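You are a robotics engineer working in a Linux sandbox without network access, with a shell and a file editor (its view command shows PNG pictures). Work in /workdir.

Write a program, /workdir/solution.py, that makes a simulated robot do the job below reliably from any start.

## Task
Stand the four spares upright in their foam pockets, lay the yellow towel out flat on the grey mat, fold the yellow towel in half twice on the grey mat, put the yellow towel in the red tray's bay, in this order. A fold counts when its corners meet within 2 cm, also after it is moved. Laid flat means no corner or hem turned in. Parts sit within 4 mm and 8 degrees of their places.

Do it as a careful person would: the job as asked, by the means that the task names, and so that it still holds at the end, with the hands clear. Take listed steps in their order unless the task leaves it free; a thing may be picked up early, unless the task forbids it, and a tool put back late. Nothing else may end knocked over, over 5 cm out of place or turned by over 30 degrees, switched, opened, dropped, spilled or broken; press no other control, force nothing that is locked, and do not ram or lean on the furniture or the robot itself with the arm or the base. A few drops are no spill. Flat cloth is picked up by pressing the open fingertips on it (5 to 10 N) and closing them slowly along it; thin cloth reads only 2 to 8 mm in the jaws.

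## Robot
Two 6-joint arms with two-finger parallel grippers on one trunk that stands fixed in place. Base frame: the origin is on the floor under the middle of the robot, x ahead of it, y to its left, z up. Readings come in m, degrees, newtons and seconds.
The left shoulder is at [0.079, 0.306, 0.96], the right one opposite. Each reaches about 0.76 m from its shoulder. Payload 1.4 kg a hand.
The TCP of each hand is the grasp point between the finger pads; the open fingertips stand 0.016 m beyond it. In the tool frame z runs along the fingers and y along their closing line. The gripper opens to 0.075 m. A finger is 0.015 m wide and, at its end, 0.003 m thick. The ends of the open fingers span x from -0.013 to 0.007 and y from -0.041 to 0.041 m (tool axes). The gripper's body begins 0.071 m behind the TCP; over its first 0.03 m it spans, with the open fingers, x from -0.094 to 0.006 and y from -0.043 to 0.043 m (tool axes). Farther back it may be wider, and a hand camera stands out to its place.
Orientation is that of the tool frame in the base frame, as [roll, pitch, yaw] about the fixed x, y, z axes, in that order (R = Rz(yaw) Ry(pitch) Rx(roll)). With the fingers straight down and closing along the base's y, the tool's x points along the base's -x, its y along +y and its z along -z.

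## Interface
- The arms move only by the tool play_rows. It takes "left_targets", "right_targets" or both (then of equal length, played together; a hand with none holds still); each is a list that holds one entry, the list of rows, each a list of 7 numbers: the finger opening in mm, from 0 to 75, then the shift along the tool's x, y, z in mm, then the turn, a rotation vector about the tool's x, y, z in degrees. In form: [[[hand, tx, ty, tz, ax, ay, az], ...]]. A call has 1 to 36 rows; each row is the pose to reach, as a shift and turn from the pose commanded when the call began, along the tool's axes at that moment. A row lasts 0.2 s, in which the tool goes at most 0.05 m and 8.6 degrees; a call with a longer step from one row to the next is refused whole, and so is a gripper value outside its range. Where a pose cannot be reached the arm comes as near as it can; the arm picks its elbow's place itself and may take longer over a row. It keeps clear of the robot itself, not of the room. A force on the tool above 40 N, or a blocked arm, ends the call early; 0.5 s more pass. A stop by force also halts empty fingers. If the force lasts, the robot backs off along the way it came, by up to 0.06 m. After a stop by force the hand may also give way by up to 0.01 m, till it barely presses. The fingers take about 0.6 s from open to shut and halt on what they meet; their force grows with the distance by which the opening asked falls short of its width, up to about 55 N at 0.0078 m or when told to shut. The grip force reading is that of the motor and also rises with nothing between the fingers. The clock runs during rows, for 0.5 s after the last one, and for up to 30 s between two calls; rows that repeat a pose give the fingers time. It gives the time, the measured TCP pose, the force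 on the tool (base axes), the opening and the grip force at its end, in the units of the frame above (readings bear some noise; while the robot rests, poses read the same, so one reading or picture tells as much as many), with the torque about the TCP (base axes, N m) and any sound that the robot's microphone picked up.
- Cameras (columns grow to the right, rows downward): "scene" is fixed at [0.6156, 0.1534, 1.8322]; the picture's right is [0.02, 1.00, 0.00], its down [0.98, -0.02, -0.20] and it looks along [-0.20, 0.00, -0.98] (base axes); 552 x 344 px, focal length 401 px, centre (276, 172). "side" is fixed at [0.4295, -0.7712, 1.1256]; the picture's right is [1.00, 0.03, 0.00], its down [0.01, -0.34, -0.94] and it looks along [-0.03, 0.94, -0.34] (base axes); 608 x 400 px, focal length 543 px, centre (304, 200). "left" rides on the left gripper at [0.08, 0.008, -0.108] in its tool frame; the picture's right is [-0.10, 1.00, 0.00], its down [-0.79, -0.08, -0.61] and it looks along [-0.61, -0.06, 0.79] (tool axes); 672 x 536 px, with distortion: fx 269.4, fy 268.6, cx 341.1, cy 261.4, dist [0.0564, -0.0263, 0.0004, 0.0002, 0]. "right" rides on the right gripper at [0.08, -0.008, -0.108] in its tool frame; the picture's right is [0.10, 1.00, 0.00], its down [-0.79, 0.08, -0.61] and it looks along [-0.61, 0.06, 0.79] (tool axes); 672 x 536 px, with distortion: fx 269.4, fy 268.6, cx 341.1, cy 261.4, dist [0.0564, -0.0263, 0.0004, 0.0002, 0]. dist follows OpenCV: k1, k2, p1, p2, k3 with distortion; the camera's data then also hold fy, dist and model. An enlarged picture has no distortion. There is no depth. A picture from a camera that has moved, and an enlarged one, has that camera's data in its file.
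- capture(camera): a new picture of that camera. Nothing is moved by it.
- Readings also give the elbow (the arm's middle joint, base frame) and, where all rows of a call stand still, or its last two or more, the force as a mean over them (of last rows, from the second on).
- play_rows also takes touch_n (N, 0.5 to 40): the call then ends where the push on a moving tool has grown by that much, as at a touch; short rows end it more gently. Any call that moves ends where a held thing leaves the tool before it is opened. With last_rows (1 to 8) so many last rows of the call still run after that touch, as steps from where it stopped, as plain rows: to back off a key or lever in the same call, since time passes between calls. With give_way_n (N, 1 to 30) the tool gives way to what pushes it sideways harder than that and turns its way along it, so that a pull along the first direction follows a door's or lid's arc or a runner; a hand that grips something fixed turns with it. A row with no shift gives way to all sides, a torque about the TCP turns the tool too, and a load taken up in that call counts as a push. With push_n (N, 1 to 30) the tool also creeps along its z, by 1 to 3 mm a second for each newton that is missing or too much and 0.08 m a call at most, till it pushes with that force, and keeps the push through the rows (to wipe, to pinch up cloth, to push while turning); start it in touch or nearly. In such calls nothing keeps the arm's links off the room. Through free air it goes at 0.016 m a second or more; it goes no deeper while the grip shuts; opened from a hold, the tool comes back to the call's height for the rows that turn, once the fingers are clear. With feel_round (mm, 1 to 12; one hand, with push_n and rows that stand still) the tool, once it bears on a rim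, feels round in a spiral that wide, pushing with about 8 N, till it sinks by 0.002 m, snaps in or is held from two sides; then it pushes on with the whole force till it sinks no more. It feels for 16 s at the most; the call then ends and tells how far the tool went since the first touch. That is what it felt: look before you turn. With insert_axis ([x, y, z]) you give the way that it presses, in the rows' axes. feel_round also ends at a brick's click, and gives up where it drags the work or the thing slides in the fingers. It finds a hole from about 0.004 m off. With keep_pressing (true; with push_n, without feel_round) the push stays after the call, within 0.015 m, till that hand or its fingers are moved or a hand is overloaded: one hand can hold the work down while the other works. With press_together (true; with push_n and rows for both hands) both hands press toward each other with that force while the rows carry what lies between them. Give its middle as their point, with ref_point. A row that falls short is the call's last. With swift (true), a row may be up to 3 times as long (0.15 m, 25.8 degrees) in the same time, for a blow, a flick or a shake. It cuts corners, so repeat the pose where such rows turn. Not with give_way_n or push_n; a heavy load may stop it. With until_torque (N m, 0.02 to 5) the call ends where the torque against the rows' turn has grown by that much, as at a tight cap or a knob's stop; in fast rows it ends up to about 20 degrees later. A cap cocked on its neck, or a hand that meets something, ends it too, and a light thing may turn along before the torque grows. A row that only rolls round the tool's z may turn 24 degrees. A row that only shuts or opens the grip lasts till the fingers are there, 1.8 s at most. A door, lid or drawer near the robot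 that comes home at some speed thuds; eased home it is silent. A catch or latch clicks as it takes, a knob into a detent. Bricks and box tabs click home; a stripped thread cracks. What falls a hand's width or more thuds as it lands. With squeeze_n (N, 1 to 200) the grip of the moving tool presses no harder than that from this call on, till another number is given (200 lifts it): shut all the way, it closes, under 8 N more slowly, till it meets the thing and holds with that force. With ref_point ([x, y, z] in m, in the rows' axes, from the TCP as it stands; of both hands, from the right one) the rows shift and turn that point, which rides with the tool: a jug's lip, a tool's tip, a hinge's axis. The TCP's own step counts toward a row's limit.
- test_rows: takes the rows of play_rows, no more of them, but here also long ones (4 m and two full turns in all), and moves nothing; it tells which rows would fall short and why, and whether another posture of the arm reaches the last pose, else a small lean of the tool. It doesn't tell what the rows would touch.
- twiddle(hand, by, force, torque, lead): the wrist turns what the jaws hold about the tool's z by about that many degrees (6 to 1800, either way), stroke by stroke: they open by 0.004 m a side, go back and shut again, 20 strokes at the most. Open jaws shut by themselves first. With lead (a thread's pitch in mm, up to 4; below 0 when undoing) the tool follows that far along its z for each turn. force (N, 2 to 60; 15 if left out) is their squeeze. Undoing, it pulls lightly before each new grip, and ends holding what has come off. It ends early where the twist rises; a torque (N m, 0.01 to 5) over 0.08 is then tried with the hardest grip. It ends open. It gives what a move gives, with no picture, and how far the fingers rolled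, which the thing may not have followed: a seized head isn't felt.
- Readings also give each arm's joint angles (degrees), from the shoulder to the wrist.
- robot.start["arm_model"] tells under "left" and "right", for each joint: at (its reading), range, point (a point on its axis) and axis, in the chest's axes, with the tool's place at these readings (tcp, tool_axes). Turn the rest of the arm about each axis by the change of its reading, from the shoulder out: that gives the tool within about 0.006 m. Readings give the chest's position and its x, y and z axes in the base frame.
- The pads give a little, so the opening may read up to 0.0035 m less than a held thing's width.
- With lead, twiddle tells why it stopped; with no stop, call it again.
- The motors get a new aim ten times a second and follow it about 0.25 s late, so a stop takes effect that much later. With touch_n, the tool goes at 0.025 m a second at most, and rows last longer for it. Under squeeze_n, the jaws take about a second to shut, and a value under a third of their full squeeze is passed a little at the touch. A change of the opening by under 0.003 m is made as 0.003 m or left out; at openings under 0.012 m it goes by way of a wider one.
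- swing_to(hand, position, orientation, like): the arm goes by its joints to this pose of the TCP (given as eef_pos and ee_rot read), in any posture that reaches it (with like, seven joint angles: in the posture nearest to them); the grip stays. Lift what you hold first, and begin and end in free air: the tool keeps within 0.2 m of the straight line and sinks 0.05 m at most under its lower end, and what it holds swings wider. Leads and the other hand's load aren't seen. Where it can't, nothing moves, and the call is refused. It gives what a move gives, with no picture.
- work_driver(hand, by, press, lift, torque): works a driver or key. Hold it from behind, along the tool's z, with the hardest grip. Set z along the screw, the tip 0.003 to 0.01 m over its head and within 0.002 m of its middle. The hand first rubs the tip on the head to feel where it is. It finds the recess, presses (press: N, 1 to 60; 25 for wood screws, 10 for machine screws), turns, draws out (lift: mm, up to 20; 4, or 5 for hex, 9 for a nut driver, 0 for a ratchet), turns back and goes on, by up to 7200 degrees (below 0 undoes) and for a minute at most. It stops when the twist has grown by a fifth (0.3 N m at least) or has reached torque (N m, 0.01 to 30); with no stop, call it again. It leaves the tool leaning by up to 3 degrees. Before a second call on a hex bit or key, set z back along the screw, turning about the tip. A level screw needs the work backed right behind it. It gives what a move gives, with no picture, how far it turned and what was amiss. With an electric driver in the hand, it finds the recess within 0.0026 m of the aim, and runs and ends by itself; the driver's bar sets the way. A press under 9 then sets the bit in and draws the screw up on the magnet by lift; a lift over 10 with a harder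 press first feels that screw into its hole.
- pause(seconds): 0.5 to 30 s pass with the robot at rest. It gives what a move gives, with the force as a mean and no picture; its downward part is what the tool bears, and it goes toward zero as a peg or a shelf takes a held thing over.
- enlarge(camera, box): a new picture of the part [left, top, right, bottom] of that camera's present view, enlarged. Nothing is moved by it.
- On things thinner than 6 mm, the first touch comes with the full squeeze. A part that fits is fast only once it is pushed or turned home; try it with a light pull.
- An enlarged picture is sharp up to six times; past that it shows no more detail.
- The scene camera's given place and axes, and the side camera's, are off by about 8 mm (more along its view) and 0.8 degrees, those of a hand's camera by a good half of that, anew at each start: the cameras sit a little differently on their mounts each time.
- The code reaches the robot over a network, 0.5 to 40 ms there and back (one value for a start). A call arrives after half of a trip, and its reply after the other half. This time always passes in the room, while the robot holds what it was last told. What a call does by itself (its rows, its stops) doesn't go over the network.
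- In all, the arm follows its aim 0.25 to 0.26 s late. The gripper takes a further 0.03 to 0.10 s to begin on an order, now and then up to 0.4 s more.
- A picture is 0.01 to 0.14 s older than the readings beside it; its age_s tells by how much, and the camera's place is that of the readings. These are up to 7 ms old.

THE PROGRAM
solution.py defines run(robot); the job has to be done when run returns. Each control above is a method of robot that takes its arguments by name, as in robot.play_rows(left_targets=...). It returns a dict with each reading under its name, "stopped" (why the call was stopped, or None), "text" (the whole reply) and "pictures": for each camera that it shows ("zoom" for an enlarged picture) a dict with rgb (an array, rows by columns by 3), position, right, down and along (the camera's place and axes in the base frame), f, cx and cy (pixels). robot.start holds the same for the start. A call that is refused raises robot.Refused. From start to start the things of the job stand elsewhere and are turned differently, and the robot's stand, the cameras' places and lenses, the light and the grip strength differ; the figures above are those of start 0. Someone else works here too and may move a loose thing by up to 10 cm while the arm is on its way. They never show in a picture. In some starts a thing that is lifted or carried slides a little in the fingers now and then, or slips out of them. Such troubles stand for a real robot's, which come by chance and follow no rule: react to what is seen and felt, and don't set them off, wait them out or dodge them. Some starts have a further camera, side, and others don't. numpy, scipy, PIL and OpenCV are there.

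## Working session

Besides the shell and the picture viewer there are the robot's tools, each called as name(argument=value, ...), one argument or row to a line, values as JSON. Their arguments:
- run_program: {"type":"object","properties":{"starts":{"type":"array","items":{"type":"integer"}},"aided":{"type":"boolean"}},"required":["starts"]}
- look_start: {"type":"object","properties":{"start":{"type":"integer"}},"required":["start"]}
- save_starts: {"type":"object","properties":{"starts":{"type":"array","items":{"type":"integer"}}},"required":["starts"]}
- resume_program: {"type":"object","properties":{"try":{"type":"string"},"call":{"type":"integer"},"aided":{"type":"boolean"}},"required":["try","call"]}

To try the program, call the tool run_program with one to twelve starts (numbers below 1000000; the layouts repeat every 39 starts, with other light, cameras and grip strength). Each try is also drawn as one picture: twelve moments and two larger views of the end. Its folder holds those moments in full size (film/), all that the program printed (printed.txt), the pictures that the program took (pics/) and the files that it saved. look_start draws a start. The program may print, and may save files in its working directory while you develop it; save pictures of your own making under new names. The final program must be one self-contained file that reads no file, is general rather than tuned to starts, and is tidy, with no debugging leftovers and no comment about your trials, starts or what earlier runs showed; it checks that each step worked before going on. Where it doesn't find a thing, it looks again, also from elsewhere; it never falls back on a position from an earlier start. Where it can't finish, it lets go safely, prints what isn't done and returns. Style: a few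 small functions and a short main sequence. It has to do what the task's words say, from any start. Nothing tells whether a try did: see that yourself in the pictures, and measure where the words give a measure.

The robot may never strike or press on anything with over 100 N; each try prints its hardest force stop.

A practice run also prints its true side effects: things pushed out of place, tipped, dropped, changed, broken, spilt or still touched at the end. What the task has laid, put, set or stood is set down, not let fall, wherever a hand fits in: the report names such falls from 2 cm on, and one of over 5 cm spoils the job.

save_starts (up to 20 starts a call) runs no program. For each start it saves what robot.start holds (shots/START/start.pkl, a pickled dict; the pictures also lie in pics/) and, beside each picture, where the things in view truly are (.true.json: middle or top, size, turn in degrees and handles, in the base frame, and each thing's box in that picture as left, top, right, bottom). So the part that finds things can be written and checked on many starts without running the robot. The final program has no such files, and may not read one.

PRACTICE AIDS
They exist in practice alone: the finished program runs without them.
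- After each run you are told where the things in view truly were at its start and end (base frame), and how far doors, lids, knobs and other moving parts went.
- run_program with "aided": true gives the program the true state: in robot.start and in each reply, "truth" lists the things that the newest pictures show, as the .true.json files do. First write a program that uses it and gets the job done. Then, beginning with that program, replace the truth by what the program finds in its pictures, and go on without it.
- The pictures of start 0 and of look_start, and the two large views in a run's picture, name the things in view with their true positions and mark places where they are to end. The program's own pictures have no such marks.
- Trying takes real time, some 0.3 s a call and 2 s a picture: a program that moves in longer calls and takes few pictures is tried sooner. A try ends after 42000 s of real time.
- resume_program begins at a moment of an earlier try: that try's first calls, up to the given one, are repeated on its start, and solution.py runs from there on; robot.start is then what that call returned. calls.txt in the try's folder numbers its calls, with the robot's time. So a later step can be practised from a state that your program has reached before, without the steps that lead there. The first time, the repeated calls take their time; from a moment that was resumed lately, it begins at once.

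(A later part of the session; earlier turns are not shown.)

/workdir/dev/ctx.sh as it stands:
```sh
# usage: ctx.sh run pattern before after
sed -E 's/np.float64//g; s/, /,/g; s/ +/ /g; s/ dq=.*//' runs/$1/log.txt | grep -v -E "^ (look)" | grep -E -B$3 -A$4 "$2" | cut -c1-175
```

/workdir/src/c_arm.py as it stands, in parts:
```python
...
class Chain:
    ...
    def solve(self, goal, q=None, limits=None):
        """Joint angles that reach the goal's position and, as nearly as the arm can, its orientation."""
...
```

```bash
cd /workdir && cat > dev/t36.py <<'E'
import glob,re,numpy as np
R=[]
for f in glob.glob('runs/017_start*/log.txt'):
    for l in open(f):
        if l.startswith('TRIAL'):
            w=l.split(); g=lambda k:float(w[w.index(k)+1])
            if w[1]=='box' and g('sq')==200: continue
            R.append((w[1],g('true')<0.7465,g('back'),g('dip'),g('over'),g('lean'),g('dirout'),g('dirtool')))
y=np.array([r[1] for r in R],float); A=np.array([r[2:] for r in R])
F=np.c_[np.ones(len(y)),(A[:,0]-.004)/.001,(A[:,1]-.004)/.001,(A[:,2]-.0065)/.0025,(A[:,3]-.18)/.04,np.cos(np.radians(A[:,4])),np.sin(np.radians(A[:,4])),np.cos(np.radians(A[:,5])),np.cos(2*np.radians(A[:,5]))]
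w=np.zeros(F.shape[1])
for _ in range(50):
    p=1/(1+np.exp(-F@w)); H=F.T@(F*(p*(1-p))[:,None])+0.2*np.eye(len(w)); w+=np.linalg.solve(H,F.T@(y-p)-0.2*w)
for n,a,s in zip('c back dip over lean cosout sinout costool cos2tool'.split(),w,np.sqrt(np.diag(np.linalg.inv(H)))): print(n,round(a,2),round(s,2))
for d in (.003,.005):
  for l in (.14,.22):
    for o in (.004,.009):
      m=(A[:,1]==d)&(A[:,3]==l)&(A[:,2]==o); k=m&(np.abs(A[:,4])<110); print(d,l,o,int(y[m].sum()),m.sum(),'| front',int(y[k].sum()),k.sum())
E
python3 dev/t36.py; for s in 0 1 3 4 10 22; do echo == $s; grep -E "^(SPARE survey|TROUBLE|plan|STOP)" runs/017_start$s/log.txt | cut -c1-190 | tail -42; done
```

```text
c 1.32 0.28
back 0.15 0.26
dip 0.99 0.27
over 0.09 0.25
lean -0.69 0.27
cosout 2.5 0.93
sinout 0.24 0.4
costool 1.41 0.93
cos2tool -0.74 0.35
0.003 0.14 0.004 8 10 | front 5 5
0.003 0.14 0.009 8 12 | front 7 9
0.003 0.22 0.004 5 15 | front 4 8
0.003 0.22 0.009 6 13 | front 6 9
0.005 0.14 0.004 15 16 | front 10 10
0.005 0.14 0.009 13 15 | front 7 8
0.005 0.22 0.004 15 22 | front 10 11
0.005 0.22 0.009 15 16 | front 12 12
== 0
plan crimp box left stand price 0.24 tries 1 pick tilt 7 place tilt 11 open 0.020 [0.329  0.0764 0.751 ]
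plan crimp box left stand price 0.30 tries 1 pick tilt 8 place tilt 11 open 0.020 [0.329  0.0764 0.751 ]
plan crimp box left stand price 0.00 tries 1 pick tilt 8 place tilt 12 open 0.021 [0.329  0.0764 0.751 ]
plan crimp box right pocket price 0.08 tries 1 pick tilt 1 place tilt 0 open 0.020 [ 0.3638 -0.1674  0.757 ]
plan crimp box right pocket price 0.07 tries 1 pick tilt 0 place tilt 0 open 0.020 [ 0.3638 -0.1674  0.757 ]
plan crimp box right pocket price 0.00 tries 1 pick tilt 0 place tilt 1 open 0.021 [ 0.3638 -0.1674  0.757 ]
plan crimp box right pocket price 0.00 tries 1 pick tilt 0 place tilt 1 open 0.021 [ 0.3638 -0.1674  0.757 ]
plan crimp box right pocket price 0.00 tries 1 pick tilt 0 place tilt 1 open 0.021 [ 0.3638 -0.1674  0.757 ]
plan crimp box right pocket price 0.00 tries 1 pick tilt 1 place tilt 1 open 0.021 [ 0.3638 -0.1674  0.757 ]
plan flux jar left stand price 0.60 tries 1 pick tilt 22 place tilt 23 open 0.020 [0.359  0.0614 0.7517]
plan flux jar left stand price 0.82 tries 1 pick tilt 24 place tilt 23 open 0.020 [0.359  0.0614 0.7517]
plan flux jar left stand price 0.00 tries 1 pick tilt 23 place tilt 23 open 0.021 [0.359  0.0614 0.7517]
plan flux jar right pocket price 0.09 tries 1 pick tilt 0 place tilt 0 open 0.020 [ 0.3638 -0.1094  0.7577]
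plan flux jar right pocket price 0.17 tries 1 pick tilt 1 place tilt 0 open 0.020 [ 0.3638 -0.1094  0.7577]
plan flux jar right pocket price 0.00 tries 1 pick tilt 0 place tilt 0 open 0.021 [ 0.3638 -0.1094  0.7577]
plan flux jar right pocket price 0.00 tries 1 pick tilt 0 place tilt 0 open 0.021 [ 0.3638 -0.1094  0.7577]
plan flux jar right pocket price 0.00 tries 1 pick tilt 0 place tilt 1 open 0.021 [ 0.3638 -0.1094  0.7577]
plan flux jar right pocket price 0.00 tries 1 pick tilt 1 place tilt 7 open 0.021 [ 0.3638 -0.1094  0.7577]
plan flux jar right pocket price 0.00 tries 1 pick tilt 12 place tilt 10 open 0.021 [ 0.3638 -0.1094  0.7577]
plan solder reel left stand price 0.02 tries 1 pick tilt 1 place tilt 0 open 0.020 [0.329  0.0764 0.752 ]
plan solder reel left stand price 0.07 tries 1 pick tilt 0 place tilt 0 open 0.020 [0.329  0.0764 0.752 ]
plan solder reel left stand price 0.00 tries 1 pick tilt 0 place tilt 0 open 0.021 [0.329  0.0764 0.752 ]
plan solder reel right pocket price 0.04 tries 1 pick tilt 0 place tilt 0 open 0.020 [ 0.3638 -0.0554  0.758 ]
plan solder reel right pocket price 0.07 tries 1 pick tilt 0 place tilt 0 open 0.020 [ 0.3638 -0.0554  0.758 ]
plan solder reel right pocket price 0.00 tries 1 pick tilt 1 place tilt 1 open 0.021 [ 0.3638 -0.0554  0.758 ]
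plan solder reel right pocket price 0.00 tries 1 pick tilt 1 place tilt 1 open 0.021 [ 0.3638 -0.0554  0.758 ]
plan solder reel right pocket price 0.00 tries 1 pick tilt 0 place tilt 2 open 0.021 [ 0.3638 -0.0554  0.758 ]
plan solder reel right pocket price 0.00 tries 1 pick tilt 1 place tilt 2 open 0.021 [ 0.3638 -0.0554  0.758 ]
plan capacitor left stand price 0.03 tries 1 pick tilt 1 place tilt 0 open 0.020 [0.329  0.0764 0.76  ]
plan capacitor left stand price 0.04 tries 1 pick tilt 0 place tilt 0 open 0.020 [0.329  0.0764 0.76  ]
plan capacitor left stand price 0.00 tries 1 pick tilt 0 place tilt 0 open 0.021 [0.329  0.0764 0.76  ]
plan capacitor right pocket price 0.04 tries 1 pick tilt 0 place tilt 0 open 0.020 [ 0.3639 -0.2214  0.766 ]
plan capacitor right pocket price 0.05 tries 1 pick tilt 0 place tilt 0 open 0.020 [ 0.3639 -0.2214  0.766 ]
plan capacitor right pocket price 0.00 tries 1 pick tilt 0 place tilt 0 open 0.021 [ 0.3639 -0.2214  0.766 ]
plan capacitor right pocket price 0.00 tries 1 pick tilt 1 place tilt 4 open 0.021 [ 0.3639 -0.2214  0.766 ]
plan capacitor right pocket price 0.00 tries 1 pick tilt 1 place tilt 1 open 0.021 [ 0.3639 -0.2214  0.766 ]
plan capacitor right pocket price 0.00 tries 1 pick tilt 2 place tilt 1 open 0.021 [ 0.3639 -0.2214  0.766 ]
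plan capacitor right pocket price 0.00 tries 1 pick tilt 1 place tilt 3 open 0.021 [ 0.3639 -0.2214  0.766 ]
SPARE survey crimp box t=353.7 at [ 0.364 -0.171  0.757] tilt 0.2 seat [ 0.6 -1.  -0.4] True | true tilt 0 foot 0.741 err [-0.1 -1.2 -0.4]
SPARE survey flux jar t=353.7 at [ 0.362 -0.112  0.758] tilt 0.0 seat [-0.2 -0.7 -0. ] True | true tilt 0 foot 0.741 err [ 0.6 -0.9 -0.4]
SPARE survey solder reel t=353.7 at [ 0.363 -0.057  0.761] tilt 1.6 seat [0.3 0.2 2.8] True | true tilt 0 foot 0.741 err [ 0.7 -1.   2.8]
SPARE survey capacitor t=353.7 at [ 0.364 -0.225  0.765] tilt 0.4 seat [ 0.4 -1.8 -1.5] True | true tilt 0 foot 0.741 err [ 0.1 -1.9 -1.5]
== 1
plan solder reel right pocket price 0.00 tries 1 pick tilt 0 place tilt 0 open 0.021 [ 0.3321 -0.109   0.758 ]
plan solder reel right pocket price 0.00 tries 1 pick tilt 0 place tilt 1 open 0.021 [ 0.3321 -0.109   0.758 ]
plan solder reel right pocket price 0.00 tries 1 pick tilt 0 place tilt 2 open 0.021 [ 0.3321 -0.109   0.758 ]
plan solder reel right pocket price 0.00 tries 1 pick tilt 1 place tilt 1 open 0.021 [ 0.3321 -0.109   0.758 ]
plan capacitor left stand price 0.39 tries 1 pick tilt 23 place tilt 23 open 0.020 [0.2939 0.1009 0.76  ]
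plan capacitor left stand price 0.40 tries 1 pick tilt 22 place tilt 23 open 0.020 [0.2939 0.1009 0.76  ]
plan capacitor left stand price 0.00 tries 1 pick tilt 22 place tilt 6 open 0.021 [0.2939 0.1009 0.76  ]
STOP stopped in row 7 (left hand): the held thing left the tool; the commanded pose is now the measured one
TROUBLE 283.2 the capacitor is not in the fingers
SPARE survey crimp box t=288.6 at [ 0.333 -0.22   0.761] tilt 22.2 seat [1.4 2.7 3.9] False | true tilt 47 foot 0.74 err [-0.7 -2.5 -0.1]
SPARE survey flux jar t=288.6 at [ 0.331 -0.165  0.757] tilt 0.1 seat [ 1.1 -1.  -0.3] True | true tilt 0 foot 0.741 err [ 0.6 -2.2 -0.6]
SPARE survey solder reel t=288.6 at [ 0.334 -0.104  0.772] tilt 0.2 seat [ 4.7  6.8 14.1] False | true tilt 0 foot 0.741 err [ 1.7  5.6 14.1]
SPARE survey capacitor t=288.6 at [0.534 0.45  0.766] tilt 0.0 seat [201.4 726.7   0.1] False | true tilt 0 foot 0.744 err [ 0.7 -0.1 -2.9]
plan crimp box right pocket price 0.52 tries 1 pick tilt 11 place tilt 11 open 0.014 [ 0.3312 -0.2223  0.757 ]
plan crimp box right pocket price 0.56 tries 1 pick tilt 6 place tilt 11 open 0.014 [ 0.3312 -0.2223  0.757 ]
plan crimp box right pocket price 0.00 tries 1 pick tilt 6 place tilt 30 open 0.020 [ 0.3312 -0.2223  0.757 ]
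plan crimp box right pocket price 0.00 tries 1 pick tilt 48 place tilt 32 open 0.020 [ 0.3312 -0.2223  0.757 ]
plan crimp box right pocket price 0.00 tries 1 pick tilt 30 place tilt 32 open 0.021 [ 0.3312 -0.2223  0.757 ]
plan crimp box right pocket price 0.00 tries 1 pick tilt 31 place tilt 33 open 0.021 [ 0.3312 -0.2223  0.757 ]
plan crimp box right pocket price 0.00 tries 1 pick tilt 33 place tilt 35 open 0.021 [ 0.3312 -0.2223  0.757 ]
plan crimp box right pocket price 0.00 tries 1 pick tilt 34 place tilt 36 open 0.021 [ 0.3312 -0.2223  0.757 ]
plan crimp box right stand price 0.00 tries 25 pick tilt 52 place tilt 52 open 0.021 [ 0.4289 -0.1391  0.755 ]
plan crimp box right pocket price 0.34 tries 1 pick tilt 10 place tilt 0 open 0.020 [ 0.3312 -0.2223  0.757 ]
plan crimp box right stand price 1.74 tries 1 pick tilt 33 place tilt 56 open 0.020 [ 0.3689 -0.0191  0.751 ]
plan crimp box right stand price 0.71 tries 1 pick tilt 34 place tilt 56 open 0.020 [ 0.3689 -0.0191  0.751 ]
TROUBLE 403.5 there is no place for the crimp box as it is held
SPARE survey crimp box t=406.9 at [ 0.44  -0.149  0.763] tilt 24.4 seat [108.6  72.9   6. ] False | true tilt 90 foot 0.738 err [-0.6 -2.6 11. ]
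SPARE survey flux jar t=406.9 at [ 0.331 -0.165  0.757] tilt 0.1 seat [ 1.1 -1.  -0.2] True | true tilt 0 foot 0.741 err [ 0.6 -2.1 -0.6]
SPARE survey solder reel t=406.9 at [ 0.329 -0.12   0.773] tilt 61.7 seat [  0.2 -10.   15. ] False | true tilt 0 foot 0.741 err [ -2.7 -12.2  15. ]
SPARE survey capacitor t=406.9 at [0.534 0.45  0.767] tilt 0.2 seat [201.3 726.5   1.1] False | true tilt 0 foot 0.744 err [ 0.7 -0.2 -1.9]
plan solder reel right stand price 0.10 tries 1 pick tilt 5 place tilt 56 open 0.020 [ 0.3239 -0.0191  0.752 ]
plan solder reel right pocket price 0.09 tries 1 pick tilt 0 place tilt 0 open 0.020 [ 0.3291 -0.1103  0.758 ]
plan solder reel right pocket price 0.00 tries 1 pick tilt 0 place tilt 1 open 0.021 [ 0.3291 -0.1103  0.758 ]
plan solder reel right pocket price 0.00 tries 1 pick tilt 2 place tilt 2 open 0.021 [ 0.3291 -0.1103  0.758 ]
plan solder reel right pocket price 0.00 tries 1 pick tilt 0 place tilt 2 open 0.021 [ 0.3291 -0.1103  0.758 ]
plan solder reel right pocket price 0.00 tries 1 pick tilt 1 place tilt 2 open 0.021 [ 0.3291 -0.1103  0.758 ]
plan solder reel right pocket price 0.00 tries 1 pick tilt 1 place tilt 1 open 0.021 [ 0.3291 -0.1103  0.758 ]
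plan solder reel right pocket price 0.00 tries 1 pick tilt 1 place tilt 2 open 0.021 [ 0.3291 -0.1103  0.758 ]
SPARE survey crimp box t=476.4 at [ 0.442 -0.15   0.762] tilt 22.8 seat [109.8  72.8   5. ] False | true tilt 90 foot 0.738 err [ 0.  -2.9 10. ]
SPARE survey flux jar t=476.4 at [ 0.332 -0.165  0.758] tilt 0.2 seat [ 1.  -0.9  0. ] True | true tilt 0 foot 0.741 err [ 0.  -2.1 -0.3]
SPARE survey solder reel t=476.4 at [ 0.331 -0.111  0.758] tilt 0.6 seat [ 1.5 -0.2 -0.2] True | true tilt 0 foot 0.741 err [ 0.2 -1.5 -0.2]
SPARE survey capacitor t=476.4 at [0.534 0.45  0.766] tilt 0.1 seat [200.9 726.8  -0. ] False | true tilt 0 foot 0.744 err [ 0.7 -0.1 -3. ]
== 3
plan flux jar right pocket price 0.00 tries 1 pick tilt 1 place tilt 0 open 0.021 [ 0.337  -0.1692  0.7577]
plan flux jar right pocket price 0.00 tries 1 pick tilt 1 place tilt 0 open 0.021 [ 0.337  -0.1692  0.7577]
plan solder reel left stand price 0.48 tries 1 pick tilt 1 place tilt 0 open 0.020 [0.3205 0.0911 0.752 ]
plan solder reel left stand price 0.57 tries 1 pick tilt 0 place tilt 0 open 0.020 [0.3205 0.0911 0.752 ]
TROUBLE 205.4 the fingers did not get round the solder reel
SPARE survey crimp box t=211.4 at [ 0.333 -0.228  0.757] tilt 0.2 seat [-3.7 -0.4 -0.2] True | true tilt 0 foot 0.741 err [-5.3 -1.8 -0.2]
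SPARE survey flux jar t=211.4 at [ 0.337 -0.17   0.757] tilt 0.3 seat [ 0.1 -0.3 -0.7] True | true tilt 0 foot 0.741 err [-1.6 -1.8 -1.1]
SPARE survey solder reel t=211.4 at [0.551 0.464 0.761] tilt 0.9 seat [213.9 579.7   2.6] False | true tilt 0 foot 0.744 err [-1.2  0.3 -0.4]
SPARE survey capacitor t=211.4 at [0.503 0.335 0.749] tilt 88.9 seat [167.3 616.5 -17.4] False | true tilt 90 foot 0.731 err [-1.  -0.4 -1.4]
plan capacitor left stand price 1.15 tries 1 pick tilt 44 place tilt 45 open 0.014 [0.3205 0.0912 0.76  ]
plan capacitor left stand price 1.55 tries 1 pick tilt 45 place tilt 45 open 0.008 [0.3205 0.0912 0.76  ]
plan capacitor left stand price 0.00 tries 1 pick tilt 45 place tilt 46 open 0.009 [0.3205 0.0912 0.76  ]
plan capacitor right pocket price 0.09 tries 1 pick tilt 0 place tilt 0 open 0.020 [ 0.336  -0.2817  0.766 ]
plan capacitor right pocket price 0.13 tries 1 pick tilt 0 place tilt 0 open 0.020 [ 0.336  -0.2817  0.766 ]
plan capacitor right pocket price 0.00 tries 1 pick tilt 0 place tilt 0 open 0.021 [ 0.336  -0.2817  0.766 ]
plan capacitor right pocket price 0.00 tries 1 pick tilt 1 place tilt 1 open 0.021 [ 0.336  -0.2817  0.766 ]
plan capacitor right pocket price 0.00 tries 1 pick tilt 1 place tilt 1 open 0.021 [ 0.336  -0.2817  0.766 ]
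plan capacitor right pocket price 0.00 tries 1 pick tilt 1 place tilt 0 open 0.021 [ 0.336  -0.2817  0.766 ]
plan capacitor right pocket price 0.00 tries 1 pick tilt 1 place tilt 1 open 0.021 [ 0.336  -0.2817  0.766 ]
plan capacitor right pocket price 0.00 tries 1 pick tilt 1 place tilt 1 open 0.021 [ 0.336  -0.2817  0.766 ]
plan capacitor right stand price 0.00 tries 1 pick tilt 0 place tilt 2 open 0.021 [ 0.3355 -0.0288  0.76  ]
plan capacitor right pocket price 0.01 tries 1 pick tilt 0 place tilt 0 open 0.020 [ 0.336  -0.2817  0.766 ]
plan capacitor right pocket price 0.03 tries 1 pick tilt 0 place tilt 0 open 0.020 [ 0.336  -0.2817  0.766 ]
plan capacitor right pocket price 0.00 tries 1 pick tilt 0 place tilt 0 open 0.021 [ 0.336  -0.2817  0.766 ]
plan capacitor right pocket price 0.00 tries 1 pick tilt 0 place tilt 2 open 0.021 [ 0.336  -0.2817  0.766 ]
plan capacitor right pocket price 0.00 tries 1 pick tilt 1 place tilt 0 open 0.021 [ 0.336  -0.2817  0.766 ]
plan capacitor right pocket price 0.00 tries 1 pick tilt 1 place tilt 2 open 0.021 [ 0.336  -0.2817  0.766 ]
plan capacitor right pocket price 0.00 tries 1 pick tilt 1 place tilt 0 open 0.021 [ 0.336  -0.2817  0.766 ]
plan capacitor right pocket price 0.00 tries 1 pick tilt 1 place tilt 0 open 0.021 [ 0.336  -0.2817  0.766 ]
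plan solder reel left stand price 0.48 tries 1 pick tilt 1 place tilt 0 open 0.020 [0.3205 0.0912 0.752 ]
plan solder reel left stand price 0.71 tries 1 pick tilt 0 place tilt 0 open 0.020 [0.3205 0.0912 0.752 ]
plan solder reel left stand price 0.00 tries 1 pick tilt 0 place tilt 0 open 0.021 [0.3205 0.0912 0.752 ]
plan solder reel right pocket price 0.09 tries 1 pick tilt 1 place tilt 0 open 0.020 [ 0.3375 -0.1157  0.758 ]
plan solder reel right pocket price 0.15 tries 1 pick tilt 1 place tilt 0 open 0.020 [ 0.3375 -0.1157  0.758 ]
plan solder reel right pocket price 0.00 tries 1 pick tilt 0 place tilt 0 open 0.021 [ 0.3375 -0.1157  0.758 ]
plan solder reel right pocket price 0.00 tries 1 pick tilt 1 place tilt 2 open 0.021 [ 0.3375 -0.1157  0.758 ]
plan solder reel right pocket price 0.00 tries 1 pick tilt 0 place tilt 1 open 0.021 [ 0.3375 -0.1157  0.758 ]
plan solder reel right pocket price 0.00 tries 1 pick tilt 1 place tilt 1 open 0.021 [ 0.3375 -0.1157  0.758 ]
SPARE survey crimp box t=471.0 at [ 0.336 -0.226  0.756] tilt 0.4 seat [-0.1 -0.6 -1.1] True | true tilt 0 foot 0.741 err [-1.  -2.4 -1.1]
SPARE survey flux jar t=471.0 at [ 0.337 -0.167  0.757] tilt 0.2 seat [ 0.1 -0.3 -0.6] True | true tilt 0 foot 0.741 err [-1.5 -2.1 -0.9]
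SPARE survey solder reel t=471.0 at [ 0.335 -0.114  0.767] tilt 23.0 seat [-2.6 -1.2  9.4] False | true tilt 0 foot 0.741 err [-1.8 -3.1  9.4]
SPARE survey capacitor t=471.0 at [0.68  0.482 0.765] tilt 179.8 seat [344.5 761.   -1.3] False | true tilt 0 foot 0.741 err [343.3 758.2  -7.3]
== 4
SPARE survey crimp box t=334.2 at [ 0.323 -0.221  0.755] tilt 90.0 seat [ 1.8  1.5 -2.1] False | true tilt 0 foot 0.741 err [-1.   0.3 -2.1]
SPARE survey flux jar t=334.2 at [ 0.322 -0.164  0.758] tilt 0.1 seat [ 1.   1.  -0.1] True | true tilt 0 foot 0.741 err [-0.1 -0.3 -0.5]
SPARE survey solder reel t=334.2 at [ 0.323 -0.112  0.762] tilt 18.2 seat [ 0.7 -0.9  3.8] False | true tilt 0 foot 0.741 err [-1.7 -3.1  3.8]
SPARE survey capacitor t=334.2 at [ 0.324 -0.164  0.771] tilt 179.6 seat [  3.2 113.2   4.7] False | true tilt 90 foot 0.043 err [ 276.1 -317.2  706.7]
TROUBLE 334.2 the crimp box cannot be taken where it lies
SPARE survey crimp box t=334.2 at [ 0.323 -0.222  0.757] tilt 179.9 seat [ 2.5  1.  -0.3] False | true tilt 0 foot 0.741 err [-0.3 -0.2 -0.3]
SPARE survey flux jar t=334.2 at [ 0.322 -0.164  0.758] tilt 0.1 seat [ 1.  1. -0.] True | true tilt 0 foot 0.741 err [-0.1 -0.3 -0.4]
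SPARE survey solder reel t=334.2 at [ 0.324 -0.11   0.769] tilt 18.2 seat [ 2.1  1.  10.9] False | true tilt 0 foot 0.741 err [-0.4 -1.2 10.9]
SPARE survey capacitor t=334.2 at [ 0.321 -0.162  0.771] tilt 179.8 seat [  1.  114.4   4.7] False | true tilt 90 foot 0.043 err [ 273.8 -315.9  706.7]
TROUBLE 334.2 the crimp box cannot be taken where it lies
SPARE survey crimp box t=334.2 at [ 0.323 -0.222  0.757] tilt 179.9 seat [ 2.5  1.  -0.3] False | true tilt 0 foot 0.741 err [-0.3 -0.3 -0.3]
SPARE survey flux jar t=334.2 at [ 0.322 -0.164  0.757] tilt 0.1 seat [ 1.   1.  -0.2] True | true tilt 0 foot 0.741 err [-0.1 -0.3 -0.5]
SPARE survey solder reel t=334.2 at [ 0.324 -0.11   0.767] tilt 18.3 seat [1.9 0.6 9.3] False | true tilt 0 foot 0.741 err [-0.6 -1.7  9.3]
SPARE survey capacitor t=334.2 at [ 0.321 -0.163  0.771] tilt 179.8 seat [  1.  114.4   4.7] False | true tilt 90 foot 0.043 err [ 273.8 -316.   706.7]
plan solder reel right pocket price 0.12 tries 1 pick tilt 7 place tilt 11 open 0.020 [ 0.3219 -0.1109  0.758 ]
plan solder reel right pocket price 0.34 tries 1 pick tilt 8 place tilt 11 open 0.020 [ 0.3219 -0.1109  0.758 ]
plan solder reel right pocket price 0.00 tries 1 pick tilt 8 place tilt 7 open 0.021 [ 0.3219 -0.1109  0.758 ]
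plan solder reel right pocket price 0.00 tries 1 pick tilt 7 place tilt 6 open 0.021 [ 0.3219 -0.1109  0.758 ]
plan solder reel right pocket price 0.00 tries 1 pick tilt 5 place tilt 3 open 0.021 [ 0.3219 -0.1109  0.758 ]
plan solder reel right pocket price 0.00 tries 1 pick tilt 4 place tilt 3 open 0.021 [ 0.3219 -0.1109  0.758 ]
TROUBLE 392.0 the crimp box cannot be taken where it lies
SPARE survey crimp box t=395.2 at [ 0.323 -0.222  0.756] tilt 0.1 seat [ 2.4  0.9 -0.6] True | true tilt 0 foot 0.741 err [-0.6 -0.8 -0.6]
SPARE survey flux jar t=395.2 at [ 0.322 -0.164  0.758] tilt 0.1 seat [ 1.2  1.1 -0.1] True | true tilt 0 foot 0.741 err [-0.3 -0.6 -0.5]
SPARE survey solder reel t=395.2 at [ 0.323 -0.112  0.761] tilt 5.6 seat [ 1.1 -0.4  2.6] True | true tilt 0 foot 0.741 err [ 0.2 -1.1  2.6]
SPARE survey capacitor t=395.2 at [ 0.323 -0.163  0.771] tilt 179.8 seat [  3.2 114.1   4.6] False | true tilt 90 foot 0.043 err [ 275.9 -316.7  706.6]
TROUBLE 395.2 the capacitor cannot be taken where it lies
SPARE survey crimp box t=395.2 at [ 0.323 -0.222  0.756] tilt 0.1 seat [ 2.5  0.9 -0.6] True | true tilt 0 foot 0.741 err [-0.6 -0.8 -0.6]
SPARE survey flux jar t=395.2 at [ 0.322 -0.164  0.757] tilt 0.1 seat [ 1.1  1.1 -0.2] True | true tilt 0 foot 0.741 err [-0.3 -0.6 -0.5]
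SPARE survey solder reel t=395.2 at [ 0.321 -0.112  0.767] tilt 18.4 seat [ 0.  -0.3  9.1] False | true tilt 0 foot 0.741 err [-0.8 -1.   9.1]
SPARE survey capacitor t=395.2 at [ 0.322 -0.164  0.771] tilt 179.7 seat [  2.3 113.7   4.7] False | true tilt 90 foot 0.043 err [ 275.  -317.2  706.7]
plan solder reel right pocket price 0.32 tries 1 pick tilt 18 place tilt 0 open 0.020 [ 0.3215 -0.1113  0.758 ]
plan solder reel right pocket price 0.23 tries 1 pick tilt 0 place tilt 0 open 0.020 [ 0.3215 -0.1113  0.758 ]
plan solder reel right pocket price 0.00 tries 1 pick tilt 1 place tilt 1 open 0.021 [ 0.3215 -0.1113  0.758 ]
plan solder reel right pocket price 0.00 tries 1 pick tilt 2 place tilt 3 open 0.021 [ 0.3215 -0.1113  0.758 ]
plan solder reel right pocket price 0.00 tries 1 pick tilt 3 place tilt 3 open 0.021 [ 0.3215 -0.1113  0.758 ]
plan solder reel right pocket price 0.00 tries 1 pick tilt 2 place tilt 1 open 0.021 [ 0.3215 -0.1113  0.758 ]
plan solder reel right pocket price 0.00 tries 1 pick tilt 2 place tilt 1 open 0.021 [ 0.3215 -0.1113  0.758 ]
plan solder reel right pocket price 0.00 tries 1 pick tilt 2 place tilt 5 open 0.021 [ 0.3215 -0.1113  0.758 ]
SPARE survey crimp box t=473.7 at [ 0.323 -0.223  0.757] tilt 0.1 seat [ 2.5  1.1 -0.3] True | true tilt 0 foot 0.741 err [-0.6 -0.7 -0.3]
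SPARE survey flux jar t=473.7 at [ 0.322 -0.165  0.758] tilt 0.0 seat [ 1.2  1.2 -0.1] True | true tilt 0 foot 0.741 err [-0.4 -0.6 -0.4]
SPARE survey solder reel t=473.7 at [ 0.323 -0.114  0.767] tilt 18.5 seat [ 1.8 -1.4  8.7] False | true tilt 0 foot 0.741 err [-0.4 -2.1  8.7]
SPARE survey capacitor t=473.7 at [ 0.323 -0.165  0.771] tilt 179.8 seat [  2.5 113.    4.9] False | true tilt 90 foot 0.043 err [ 275.3 -318.9  706.9]
== 10
SPARE survey capacitor t=356.6 at [ 0.387 -0.274  0.765] tilt 0.3 seat [-0.3 -0.4 -1.3] True | true tilt 0 foot 0.741 err [-0.2 -3.  -1.3]
TROUBLE 356.6 the crimp box cannot be taken where it lies
SPARE survey crimp box t=356.6 at [ 0.386 -0.219  0.757] tilt 179.9 seat [-0.1  1.1  0. ] False | true tilt 54 foot 0.74 err [-3.2 -1.5 -4. ]
SPARE survey flux jar t=356.6 at [ 0.386 -0.162  0.758] tilt 0.0 seat [-0.3  0.4  0.3] True | true tilt 0 foot 0.741 err [-0.5 -1.1 -0.1]
SPARE survey solder reel t=356.6 at [ 0.387 -0.102  0.772] tilt 0.5 seat [ 1.3  6.4 13.7] False | true tilt 0 foot 0.741 err [ 1.1  3.9 13.7]
SPARE survey capacitor t=356.6 at [ 0.387 -0.274  0.765] tilt 0.2 seat [-0.2 -0.4 -1.3] True | true tilt 0 foot 0.741 err [-0.2 -3.  -1.3]
plan solder reel right pocket price 0.01 tries 1 pick tilt 0 place tilt 0 open 0.020 [ 0.3856 -0.108   0.758 ]
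plan solder reel right pocket price 0.06 tries 1 pick tilt 0 place tilt 0 open 0.020 [ 0.3856 -0.108   0.758 ]
plan solder reel right pocket price 0.00 tries 1 pick tilt 0 place tilt 1 open 0.021 [ 0.3856 -0.108   0.758 ]
plan solder reel right pocket price 0.00 tries 1 pick tilt 2 place tilt 1 open 0.021 [ 0.3856 -0.108   0.758 ]
plan solder reel right pocket price 0.00 tries 1 pick tilt 1 place tilt 1 open 0.021 [ 0.3856 -0.108   0.758 ]
plan solder reel right pocket price 0.00 tries 1 pick tilt 1 place tilt 1 open 0.021 [ 0.3856 -0.108   0.758 ]
TROUBLE 404.0 the crimp box cannot be taken where it lies
SPARE survey crimp box t=407.5 at [ 0.386 -0.219  0.757] tilt 179.9 seat [-0.1  1.   0.1] False | true tilt 54 foot 0.74 err [-3.7 -1.8 -3.9]
SPARE survey flux jar t=407.5 at [ 0.385 -0.162  0.758] tilt 0.1 seat [-0.1  0.3  0.1] True | true tilt 0 foot 0.741 err [ 0.2 -1.4 -0.3]
SPARE survey solder reel t=407.5 at [ 0.385 -0.11   0.761] tilt 6.5 seat [-0.4 -1.7  3.2] True | true tilt 0 foot 0.741 err [-0.3 -2.4  3.2]
SPARE survey capacitor t=407.5 at [ 0.386 -0.274  0.765] tilt 0.4 seat [-0.2 -0.2 -1.4] True | true tilt 0 foot 0.741 err [-0.5 -3.  -1.4]
TROUBLE 407.5 the crimp box cannot be taken where it lies
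SPARE survey crimp box t=407.5 at [ 0.386 -0.219  0.757] tilt 179.8 seat [-0.1  1.  -0. ] False | true tilt 54 foot 0.74 err [-3.6 -1.6 -4. ]
SPARE survey flux jar t=407.5 at [ 0.385 -0.162  0.758] tilt 0.1 seat [-0.2  0.4  0. ] True | true tilt 0 foot 0.741 err [ 0.1 -1.2 -0.3]
SPARE survey solder reel t=407.5 at [ 0.385 -0.109  0.758] tilt 0.3 seat [-0.1 -0.6  0.1] True | true tilt 0 foot 0.741 err [ 0.1 -1.2  0.1]
SPARE survey capacitor t=407.5 at [ 0.386 -0.274  0.765] tilt 0.3 seat [-0.2 -0.3 -1.2] True | true tilt 0 foot 0.741 err [-0.5 -2.9 -1.2]
TROUBLE 407.5 the crimp box cannot be taken where it lies
SPARE survey crimp box t=407.5 at [ 0.386 -0.219  0.757] tilt 179.9 seat [-0.1  1.   0.1] False | true tilt 54 foot 0.74 err [-3.7 -1.6 -3.9]
SPARE survey flux jar t=407.5 at [ 0.385 -0.162  0.757] tilt 0.1 seat [-0.1  0.2 -0.2] True | true tilt 0 foot 0.741 err [ 0.1 -1.4 -0.5]
SPARE survey solder reel t=407.5 at [ 0.385 -0.109  0.758] tilt 0.1 seat [ 0.1 -0.5  0.2] True | true tilt 0 foot 0.741 err [ 0.1 -1.1  0.2]
SPARE survey capacitor t=407.5 at [ 0.386 -0.274  0.765] tilt 0.3 seat [-0.1 -0.3 -1.3] True | true tilt 0 foot 0.741 err [-0.5 -2.9 -1.3]
TROUBLE 407.5 the crimp box cannot be taken where it lies
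SPARE survey crimp box t=407.5 at [ 0.386 -0.219  0.758] tilt 98.7 seat [-0.4  1.3  1.2] False | true tilt 54 foot 0.74 err [-3.9 -1.3 -2.8]
SPARE survey flux jar t=407.5 at [ 0.385 -0.162  0.758] tilt 0.1 seat [-0.2  0.3  0.1] True | true tilt 0 foot 0.741 err [ 0.2 -1.3 -0.3]
SPARE survey solder reel t=407.5 at [ 0.384 -0.11   0.768] tilt 22.8 seat [-0.7 -2.  10.1] False | true tilt 0 foot 0.741 err [-0.4 -2.5 10.1]
SPARE survey capacitor t=407.5 at [ 0.386 -0.274  0.765] tilt 0.3 seat [-0.2 -0.4 -1.4] True | true tilt 0 foot 0.741 err [-0.5 -3.  -1.4]
plan solder reel right pocket price 0.22 tries 1 pick tilt 12 place tilt 11 open 0.020 [ 0.3851 -0.108   0.758 ]
plan solder reel right pocket price 0.17 tries 1 pick tilt 0 place tilt 0 open 0.020 [ 0.3851 -0.108   0.758 ]
plan solder reel right pocket price 0.00 tries 1 pick tilt 1 place tilt 1 open 0.021 [ 0.3851 -0.108   0.758 ]
plan solder reel right pocket price 0.00 tries 1 pick tilt 2 place tilt 2 open 0.021 [ 0.3851 -0.108   0.758 ]
plan solder reel right pocket price 0.00 tries 1 pick tilt 1 place tilt 2 open 0.021 [ 0.3851 -0.108   0.758 ]
plan solder reel right pocket price 0.00 tries 1 pick tilt 2 place tilt 2 open 0.021 [ 0.3851 -0.108   0.758 ]
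SPARE survey crimp box t=462.5 at [ 0.392 -0.219  0.757] tilt 179.9 seat [5.6 1.1 0.1] False | true tilt 54 foot 0.74 err [ 2.9 -1.9 -3.9]
SPARE survey flux jar t=462.5 at [ 0.385 -0.162  0.758] tilt 0.1 seat [-0.2  0.3 -0.1] True | true tilt 0 foot 0.741 err [-0.1 -1.7 -0.5]
SPARE survey solder reel t=462.5 at [ 0.387 -0.102  0.772] tilt 0.4 seat [ 1.8  6.8 13.6] False | true tilt 0 foot 0.741 err [ 0.7  4.8 13.6]
SPARE survey capacitor t=462.5 at [ 0.386 -0.275  0.765] tilt 0.4 seat [-0.2 -0.3 -1.4] True | true tilt 0 foot 0.741 err [-0.7 -2.3 -1.4]
== 22
plan capacitor left stand price 0.00 tries 1 pick tilt 1 place tilt 0 open 0.021 [0.3279 0.0839 0.76  ]
plan capacitor right pocket price 0.10 tries 1 pick tilt 0 place tilt 0 open 0.020 [ 0.3473 -0.2746  0.766 ]
plan capacitor right pocket price 0.15 tries 1 pick tilt 1 place tilt 0 open 0.020 [ 0.3473 -0.2746  0.766 ]
plan capacitor right pocket price 0.00 tries 1 pick tilt 1 place tilt 0 open 0.021 [ 0.3473 -0.2746  0.766 ]
plan capacitor right pocket price 0.00 tries 1 pick tilt 0 place tilt 11 open 0.021 [ 0.3473 -0.2746  0.766 ]
plan capacitor right pocket price 0.00 tries 1 pick tilt 3 place tilt 9 open 0.021 [ 0.3473 -0.2746  0.766 ]
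plan capacitor right pocket price 0.00 tries 1 pick tilt 1 place tilt 0 open 0.021 [ 0.3473 -0.2746  0.766 ]
plan capacitor right pocket price 0.00 tries 1 pick tilt 0 place tilt 1 open 0.021 [ 0.3473 -0.2746  0.766 ]
plan flux jar left stand price 0.72 tries 1 pick tilt 26 place tilt 23 open 0.020 [0.3429 0.0689 0.7517]
plan flux jar left stand price 0.86 tries 1 pick tilt 23 place tilt 23 open 0.020 [0.3429 0.0689 0.7517]
TROUBLE 248.3 the fingers did not get round the flux jar
SPARE survey crimp box t=273.0 at [ 0.347 -0.22   0.756] tilt 0.3 seat [ 0.7  0.6 -0.8] True | true tilt 0 foot 0.741 err [-0.3  0.  -0.8]
SPARE survey flux jar t=273.0 at [0.662 0.312 0.754] tilt 3.8 seat [316.1 474.2  -3.8] False | true tilt 0 foot 0.735 err [-0.1 -1.4  1.9]
SPARE survey solder reel t=273.0 NOT FOUND | true tilt 90 foot 0.728 at [0.3119 0.5259 0.753 ]
SPARE survey capacitor t=273.0 at [ 0.347 -0.277  0.765] tilt 0.4 seat [ 0.9 -1.9 -1.3] True | true tilt 0 foot 0.741 err [-1.  -1.5 -1.3]
plan flux jar left stand price 0.72 tries 1 pick tilt 26 place tilt 23 open 0.020 [0.3429 0.0689 0.7517]
plan flux jar left stand price 0.85 tries 1 pick tilt 23 place tilt 23 open 0.020 [0.3429 0.0689 0.7517]
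plan flux jar left stand price 0.00 tries 1 pick tilt 22 place tilt 23 open 0.021 [0.3429 0.0689 0.7517]
plan flux jar right pocket price 0.07 tries 1 pick tilt 1 place tilt 0 open 0.020 [ 0.3457 -0.1626  0.7577]
plan flux jar right pocket price 0.09 tries 1 pick tilt 1 place tilt 0 open 0.020 [ 0.3457 -0.1626  0.7577]
plan flux jar right pocket price 0.00 tries 1 pick tilt 0 place tilt 0 open 0.021 [ 0.3457 -0.1626  0.7577]
plan flux jar right pocket price 0.00 tries 1 pick tilt 1 place tilt 0 open 0.021 [ 0.3457 -0.1626  0.7577]
plan flux jar right pocket price 0.00 tries 1 pick tilt 1 place tilt 0 open 0.021 [ 0.3457 -0.1626  0.7577]
plan flux jar right pocket price 0.00 tries 1 pick tilt 1 place tilt 1 open 0.021 [ 0.3457 -0.1626  0.7577]
TROUBLE 351.0 the solder reel did not get to its pocket
SPARE survey crimp box t=353.9 at [ 0.347 -0.22   0.756] tilt 0.4 seat [ 0.9  0.6 -0.6] True | true tilt 0 foot 0.741 err [-0.4  0.1 -0.6]
SPARE survey flux jar t=353.9 at [ 0.346 -0.164  0.757] tilt 0.2 seat [ 0.8 -1.  -0.3] True | true tilt 0 foot 0.741 err [-0.6 -0.5 -0.6]
SPARE survey solder reel t=353.9 at [0.31  0.527 0.755] tilt 79.2 seat [-35.5 635.3  -3. ] False | true tilt 90 foot 0.728 err [-2.   0.8  2. ]
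SPARE survey capacitor t=353.9 at [ 0.347 -0.277  0.765] tilt 0.6 seat [ 1.  -1.9 -1.4] True | true tilt 0 foot 0.741 err [-1.1 -1.4 -1.4]
plan solder reel left stand price 0.42 tries 1 pick tilt 23 place tilt 56 open 0.020 [0.313  0.0839 0.752 ]
plan solder reel left stand price 0.76 tries 1 pick tilt 33 place tilt 56 open 0.020 [0.313  0.0839 0.752 ]
plan solder reel left stand price 0.00 tries 1 pick tilt 33 place tilt 54 open 0.021 [0.313  0.0839 0.752 ]
plan solder reel right pocket price 0.06 tries 1 pick tilt 1 place tilt 0 open 0.020 [ 0.3454 -0.1086  0.758 ]
plan solder reel right pocket price 0.05 tries 1 pick tilt 1 place tilt 0 open 0.020 [ 0.3454 -0.1086  0.758 ]
plan solder reel right pocket price 0.00 tries 1 pick tilt 0 place tilt 0 open 0.021 [ 0.3454 -0.1086  0.758 ]
plan solder reel right pocket price 0.00 tries 1 pick tilt 0 place tilt 1 open 0.021 [ 0.3454 -0.1086  0.758 ]
plan solder reel right pocket price 0.00 tries 1 pick tilt 1 place tilt 1 open 0.021 [ 0.3454 -0.1086  0.758 ]
plan solder reel right pocket price 0.00 tries 1 pick tilt 1 place tilt 1 open 0.021 [ 0.3454 -0.1086  0.758 ]
SPARE survey crimp box t=434.5 at [ 0.347 -0.22   0.756] tilt 0.4 seat [ 0.9  0.6 -0.7] True | true tilt 0 foot 0.741 err [-0.4 -0.1 -0.7]
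SPARE survey flux jar t=434.5 at [ 0.346 -0.164  0.757] tilt 0.2 seat [ 0.9 -0.9 -0.2] True | true tilt 0 foot 0.741 err [-0.6 -0.6 -0.6]
SPARE survey solder reel t=434.5 at [ 0.346 -0.11   0.758] tilt 0.3 seat [ 0.9 -0.8  0.1] True | true tilt 0 foot 0.741 err [-0.9 -0.5  0.1]
SPARE survey capacitor t=434.5 at [ 0.347 -0.277  0.765] tilt 0.5 seat [ 1.1 -1.8 -1.4] True | true tilt 0 foot 0.741 err [-1.1 -0.6 -1.4]
```

```bash
cd /workdir && grep -n "left the tool" runs/01[0-7]_start*/log.txt | cut -c1-150; sh dev/ctx.sh 017_start4 "left the tool" 14 16 | cut -c1-230
```

```text
runs/010_start9/log.txt:6:STOP stopped in row 3 (right hand): the held thing left the tool; the commanded pose is now the measured one [0.0326]
runs/013_start19/log.txt:222:STOP stopped in row 6 (left hand): the held thing left the tool; the commanded pose is now the measured one
runs/013_start2/log.txt:291:STOP stopped in row 8 (left hand): the held thing left the tool; the commanded pose is now the measured one
runs/013_start6/log.txt:291:STOP stopped in row 1 (right hand): the held thing left the tool; the commanded pose is now the measured one
runs/013_start6/log.txt:309:STOP stopped in row 7 (right hand): the held thing left the tool; the commanded pose is now the measured one
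runs/013_start6/log.txt:328:STOP stopped in row 5 (right hand): the held thing left the tool; the commanded pose is now the measured one
runs/013_start6/log.txt:351:STOP stopped in row 5 (right hand): the held thing left the tool; the commanded pose is now the measured one
runs/015_start12/log.txt:426:STOP stopped in row 6 (right hand): the held thing left the tool; the commanded pose is now the measured one
runs/017_start1/log.txt:439:STOP stopped in row 7 (left hand): the held thing left the tool; the commanded pose is now the measured one
runs/017_start4/log.txt:332:STOP stopped in row 11 (right hand): the held thing left the tool; the commanded pose is now the measured one
runs/017_start4/log.txt:409:STOP stopped in row 5 (right hand): the held thing left the tool; the commanded pose is now the measured one
 t=216.6 right p=[0.2862 0.1086 0.8065] e=[-2.3 3.4 2.3] r=[ 0.7 -0.2 0.5] tilt=0 F=[-3. -6.1 -0.7] w=0.0556 g=0.1
 view 81 right
 view 82 near
 find solder reel [0.2891 0.1071 0.7522] [(1,1.77),(21,1.16),(23,1.06),(90,0.73),(54,1.43)]
SPARE approach solder reel t=216.6 at [0.289 0.106 0.754] tilt 0.8 seat [-36.8 221. -4.1] False | true tilt 0 foot 0.735 err [ 0.8 -2.5 1.9]
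plan solder reel right pocket price 0.10 tries 1 pick tilt 1 place tilt 0 open 0.020 [ 0.3263 -0.1153 0.758 ]
 t=218.9 right p=[0.2883 0.1033 0.7533] e=[-0.8 -0.5 -2.5] r=[-0. -0.2 -0.2] tilt=1 F=[-0.6 -0.5 1.9] w=0.0556 g=0.1
 grip 220.7 [(0.0351,26.2)] None
 t=222.0 right p=[0.2859 0.0981 0.764 ] e=[-1. -3.6 -6.7] r=[-0.9 0.4 -0.1] tilt=1 F=[ 0.3 3. -4.2] w=0.0351 g=26.2
 view 83 right
 view 84 near
 hold 1.83 [-0.2 -0.1 0.3] [-0.2 -0.2 -0.5] 0.0351
SPARE hold solder reel t=222.0 at [0.288 0.101 0.766] tilt 0.7 seat [-38.4 216.2 8. ] False | true tilt 1 foot 0.749 err [ 0.2 -3.3 -0. ]
plan solder reel right pocket price 0.00 tries 1 pick tilt 1 place tilt 1 open 0.021 [ 0.3263 -0.1153 0.758 ]
STOP stopped in row 11 (right hand): the held thing left the tool; the commanded pose is now the measured one
 t=225.5 right p=[ 0.3236 -0.0924 0.8076] e=[-1.1 26.6 31.5] r=[0.5 7.4 3.4] tilt=0 F=[0.4 0.3 0. ] w=0.0 g=0.1
 grip 226.4 [(0.035,0.0)] None
 t=227.9 right p=[ 0.3233 -0.092 0.8586] e=[-0.2 0.3 1.1] r=[0.1 0.1 0. ] tilt=8 F=[ 4. 2.4 -0.5] w=0.035 g=0.0
TROUBLE 227.9 the solder reel is not in the fingers
 t=232.1 right p=[ 0.2719 -0.3569 0.9796] e=[-0.6 -0.4 -0.4] r=[-0.2 0.3 0.1] tilt=0 F=[-2.5 1.3 -2.6] w=0.035 g=0.1
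 view 85 zoom
 view 86 zoom
 find crimp box [ 0.3222 -0.222 0.757 ] [(0,0.75),(1,1.53),(30,1.27),(90,0.86),(90,0.65),(91,0.96),(89,0.99),(180,1.41)]
 find flux jar [ 0.3226 -0.164 0.7577] [(0,1.45),(10,1.35),(10,1.32),(90,-0.06),(90,-1.13),(54,0.38),(121,-1.18),(180,-0.98)]
survey foam [-1.3 -0.7 0. ] 0.52
 view 87 zoom
 find solder reel [0.2878 0.1009 0.766 ] [(0,-1.05),(52,-0.75),(59,-0.64),(90,-0.04),(93,-0.08)]
 view 88 zoom
 view 89 zoom
 find solder reel [0.5737 0.5739 0.8885] [(0,-0.83),(46,-0.71),(49,-0.42),(90,-0.04),(88,0.04)]
 view 90 zoom
--
 t=265.9 right p=[0.2897 0.107 0.807 ] e=[-1.1 3. 4. ] r=[ 0.7 -0.6 0.2] tilt=1 F=[-4.5 -6.9 -0.1] w=0.05 g=0.1
 view 102 right
 view 103 near
 find capacitor [0.2918 0.1057 0.759 ] [(0,1.92),(0,1.84),(0,1.85),(90,-0.23),(90,-0.21),(82,-0.16),(96,-0.4),(180,0.73)]
SPARE approach capacitor t=265.9 at [0.292 0.103 0.761] tilt 0.4 seat [-28.7 379.5 -5.4] False | true tilt 0 foot 0.735 err [ 0.9 -3.4 0.6]
plan capacitor right pocket price 0.13 tries 1 pick tilt 0 place tilt 0 open 0.020 [ 0.3202 -0.2767 0.766 ]
 t=268.5 right p=[0.2909 0.1009 0.7529] e=[ 0.3 -0.2 -1.7] r=[ 0.1 -0.1 -0.2] tilt=0 F=[-0.9 0.7 1.1] w=0.05 g=0.1
 grip 270.0 [(0.0288,26.7)] None
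 t=271.3 right p=[0.2896 0.0983 0.7692] e=[-0. -1.5 -3.2] r=[-0.4 0.2 -0.1] tilt=1 F=[ 0. 0.7 -2.5] w=0.0287 g=26.8
 view 104 right
 view 105 near
 hold 1.39 [-0. 0.1 0.9] [0.1 0.5 0.4] 0.0287
SPARE hold capacitor t=271.3 at [0.292 0.1 0.777] tilt 0.9 seat [-27.8 376.9 11. ] False | true tilt 1 foot 0.752 err [ 0.8 -2.1 0. ]
plan capacitor right pocket price 0.00 tries 1 pick tilt 1 place tilt 0 open 0.021 [ 0.3202 -0.2767 0.766 ]
STOP stopped in row 5 (right hand): the held thing left the tool; the commanded pose is now the measured one
 t=274.1 right p=[0.2974 0.0541 0.8069] e=[-19.1 332.3 26.8] r=[ 6.2 -5.6 36. ] tilt=1 F=[ 0. 0.5 -0.1] w=0.0 g=31.1
 grip 275.1 [(0.029,0.1)] None
 t=277.6 right p=[0.2975 0.0541 0.8607] e=[ 0.3 -0.2 4. ] r=[ 0.1 -0.4 0.1] tilt=7 F=[-4.7 -6.1 -1.5] w=0.029 g=0.1
TROUBLE 277.6 the capacitor is not in the fingers
 t=281.2 right p=[ 0.2709 -0.3561 0.9829] e=[-1.6 0.5 2.9] r=[-0.1 -0.4 -0.1] tilt=0 F=[ 1.3 2. -1.9] w=0.029 g=0.1
 view 106 zoom
 view 107 zoom
 find crimp box [ 0.3221 -0.222 0.757 ] [(0,1.62),(11,1.24),(26,0.86),(90,0.55),(90,0.25),(93,1.0),(87,1.17),(180,1.37)]
 find flux jar [ 0.3225 -0.164 0.7577] [(0,1.44),(10,1.35),(10,1.33),(90,-0.04),(90,-1.13),(56,0.39),(123,-1.19),(180,-0.98)]
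survey foam [-1.2 -0.7 0. ] 0.52
 view 108 zoom
 find solder reel [0.3062 0.0176 0.7551] [(0,1.27),(12,1.39),(14,1.53),(90,0.67),(122,0.81)]
 view 109 zoom
 find capacitor [0.2924 0.1002 0.777 ] [(0,-0.31),(12,-1.17),(12,-1.14),(90,-1.09),(90,-1.01),(98,-0.96),(82,-1.0),(180,-1.0)]
 view 110 zoom
 view 111 zoom
```

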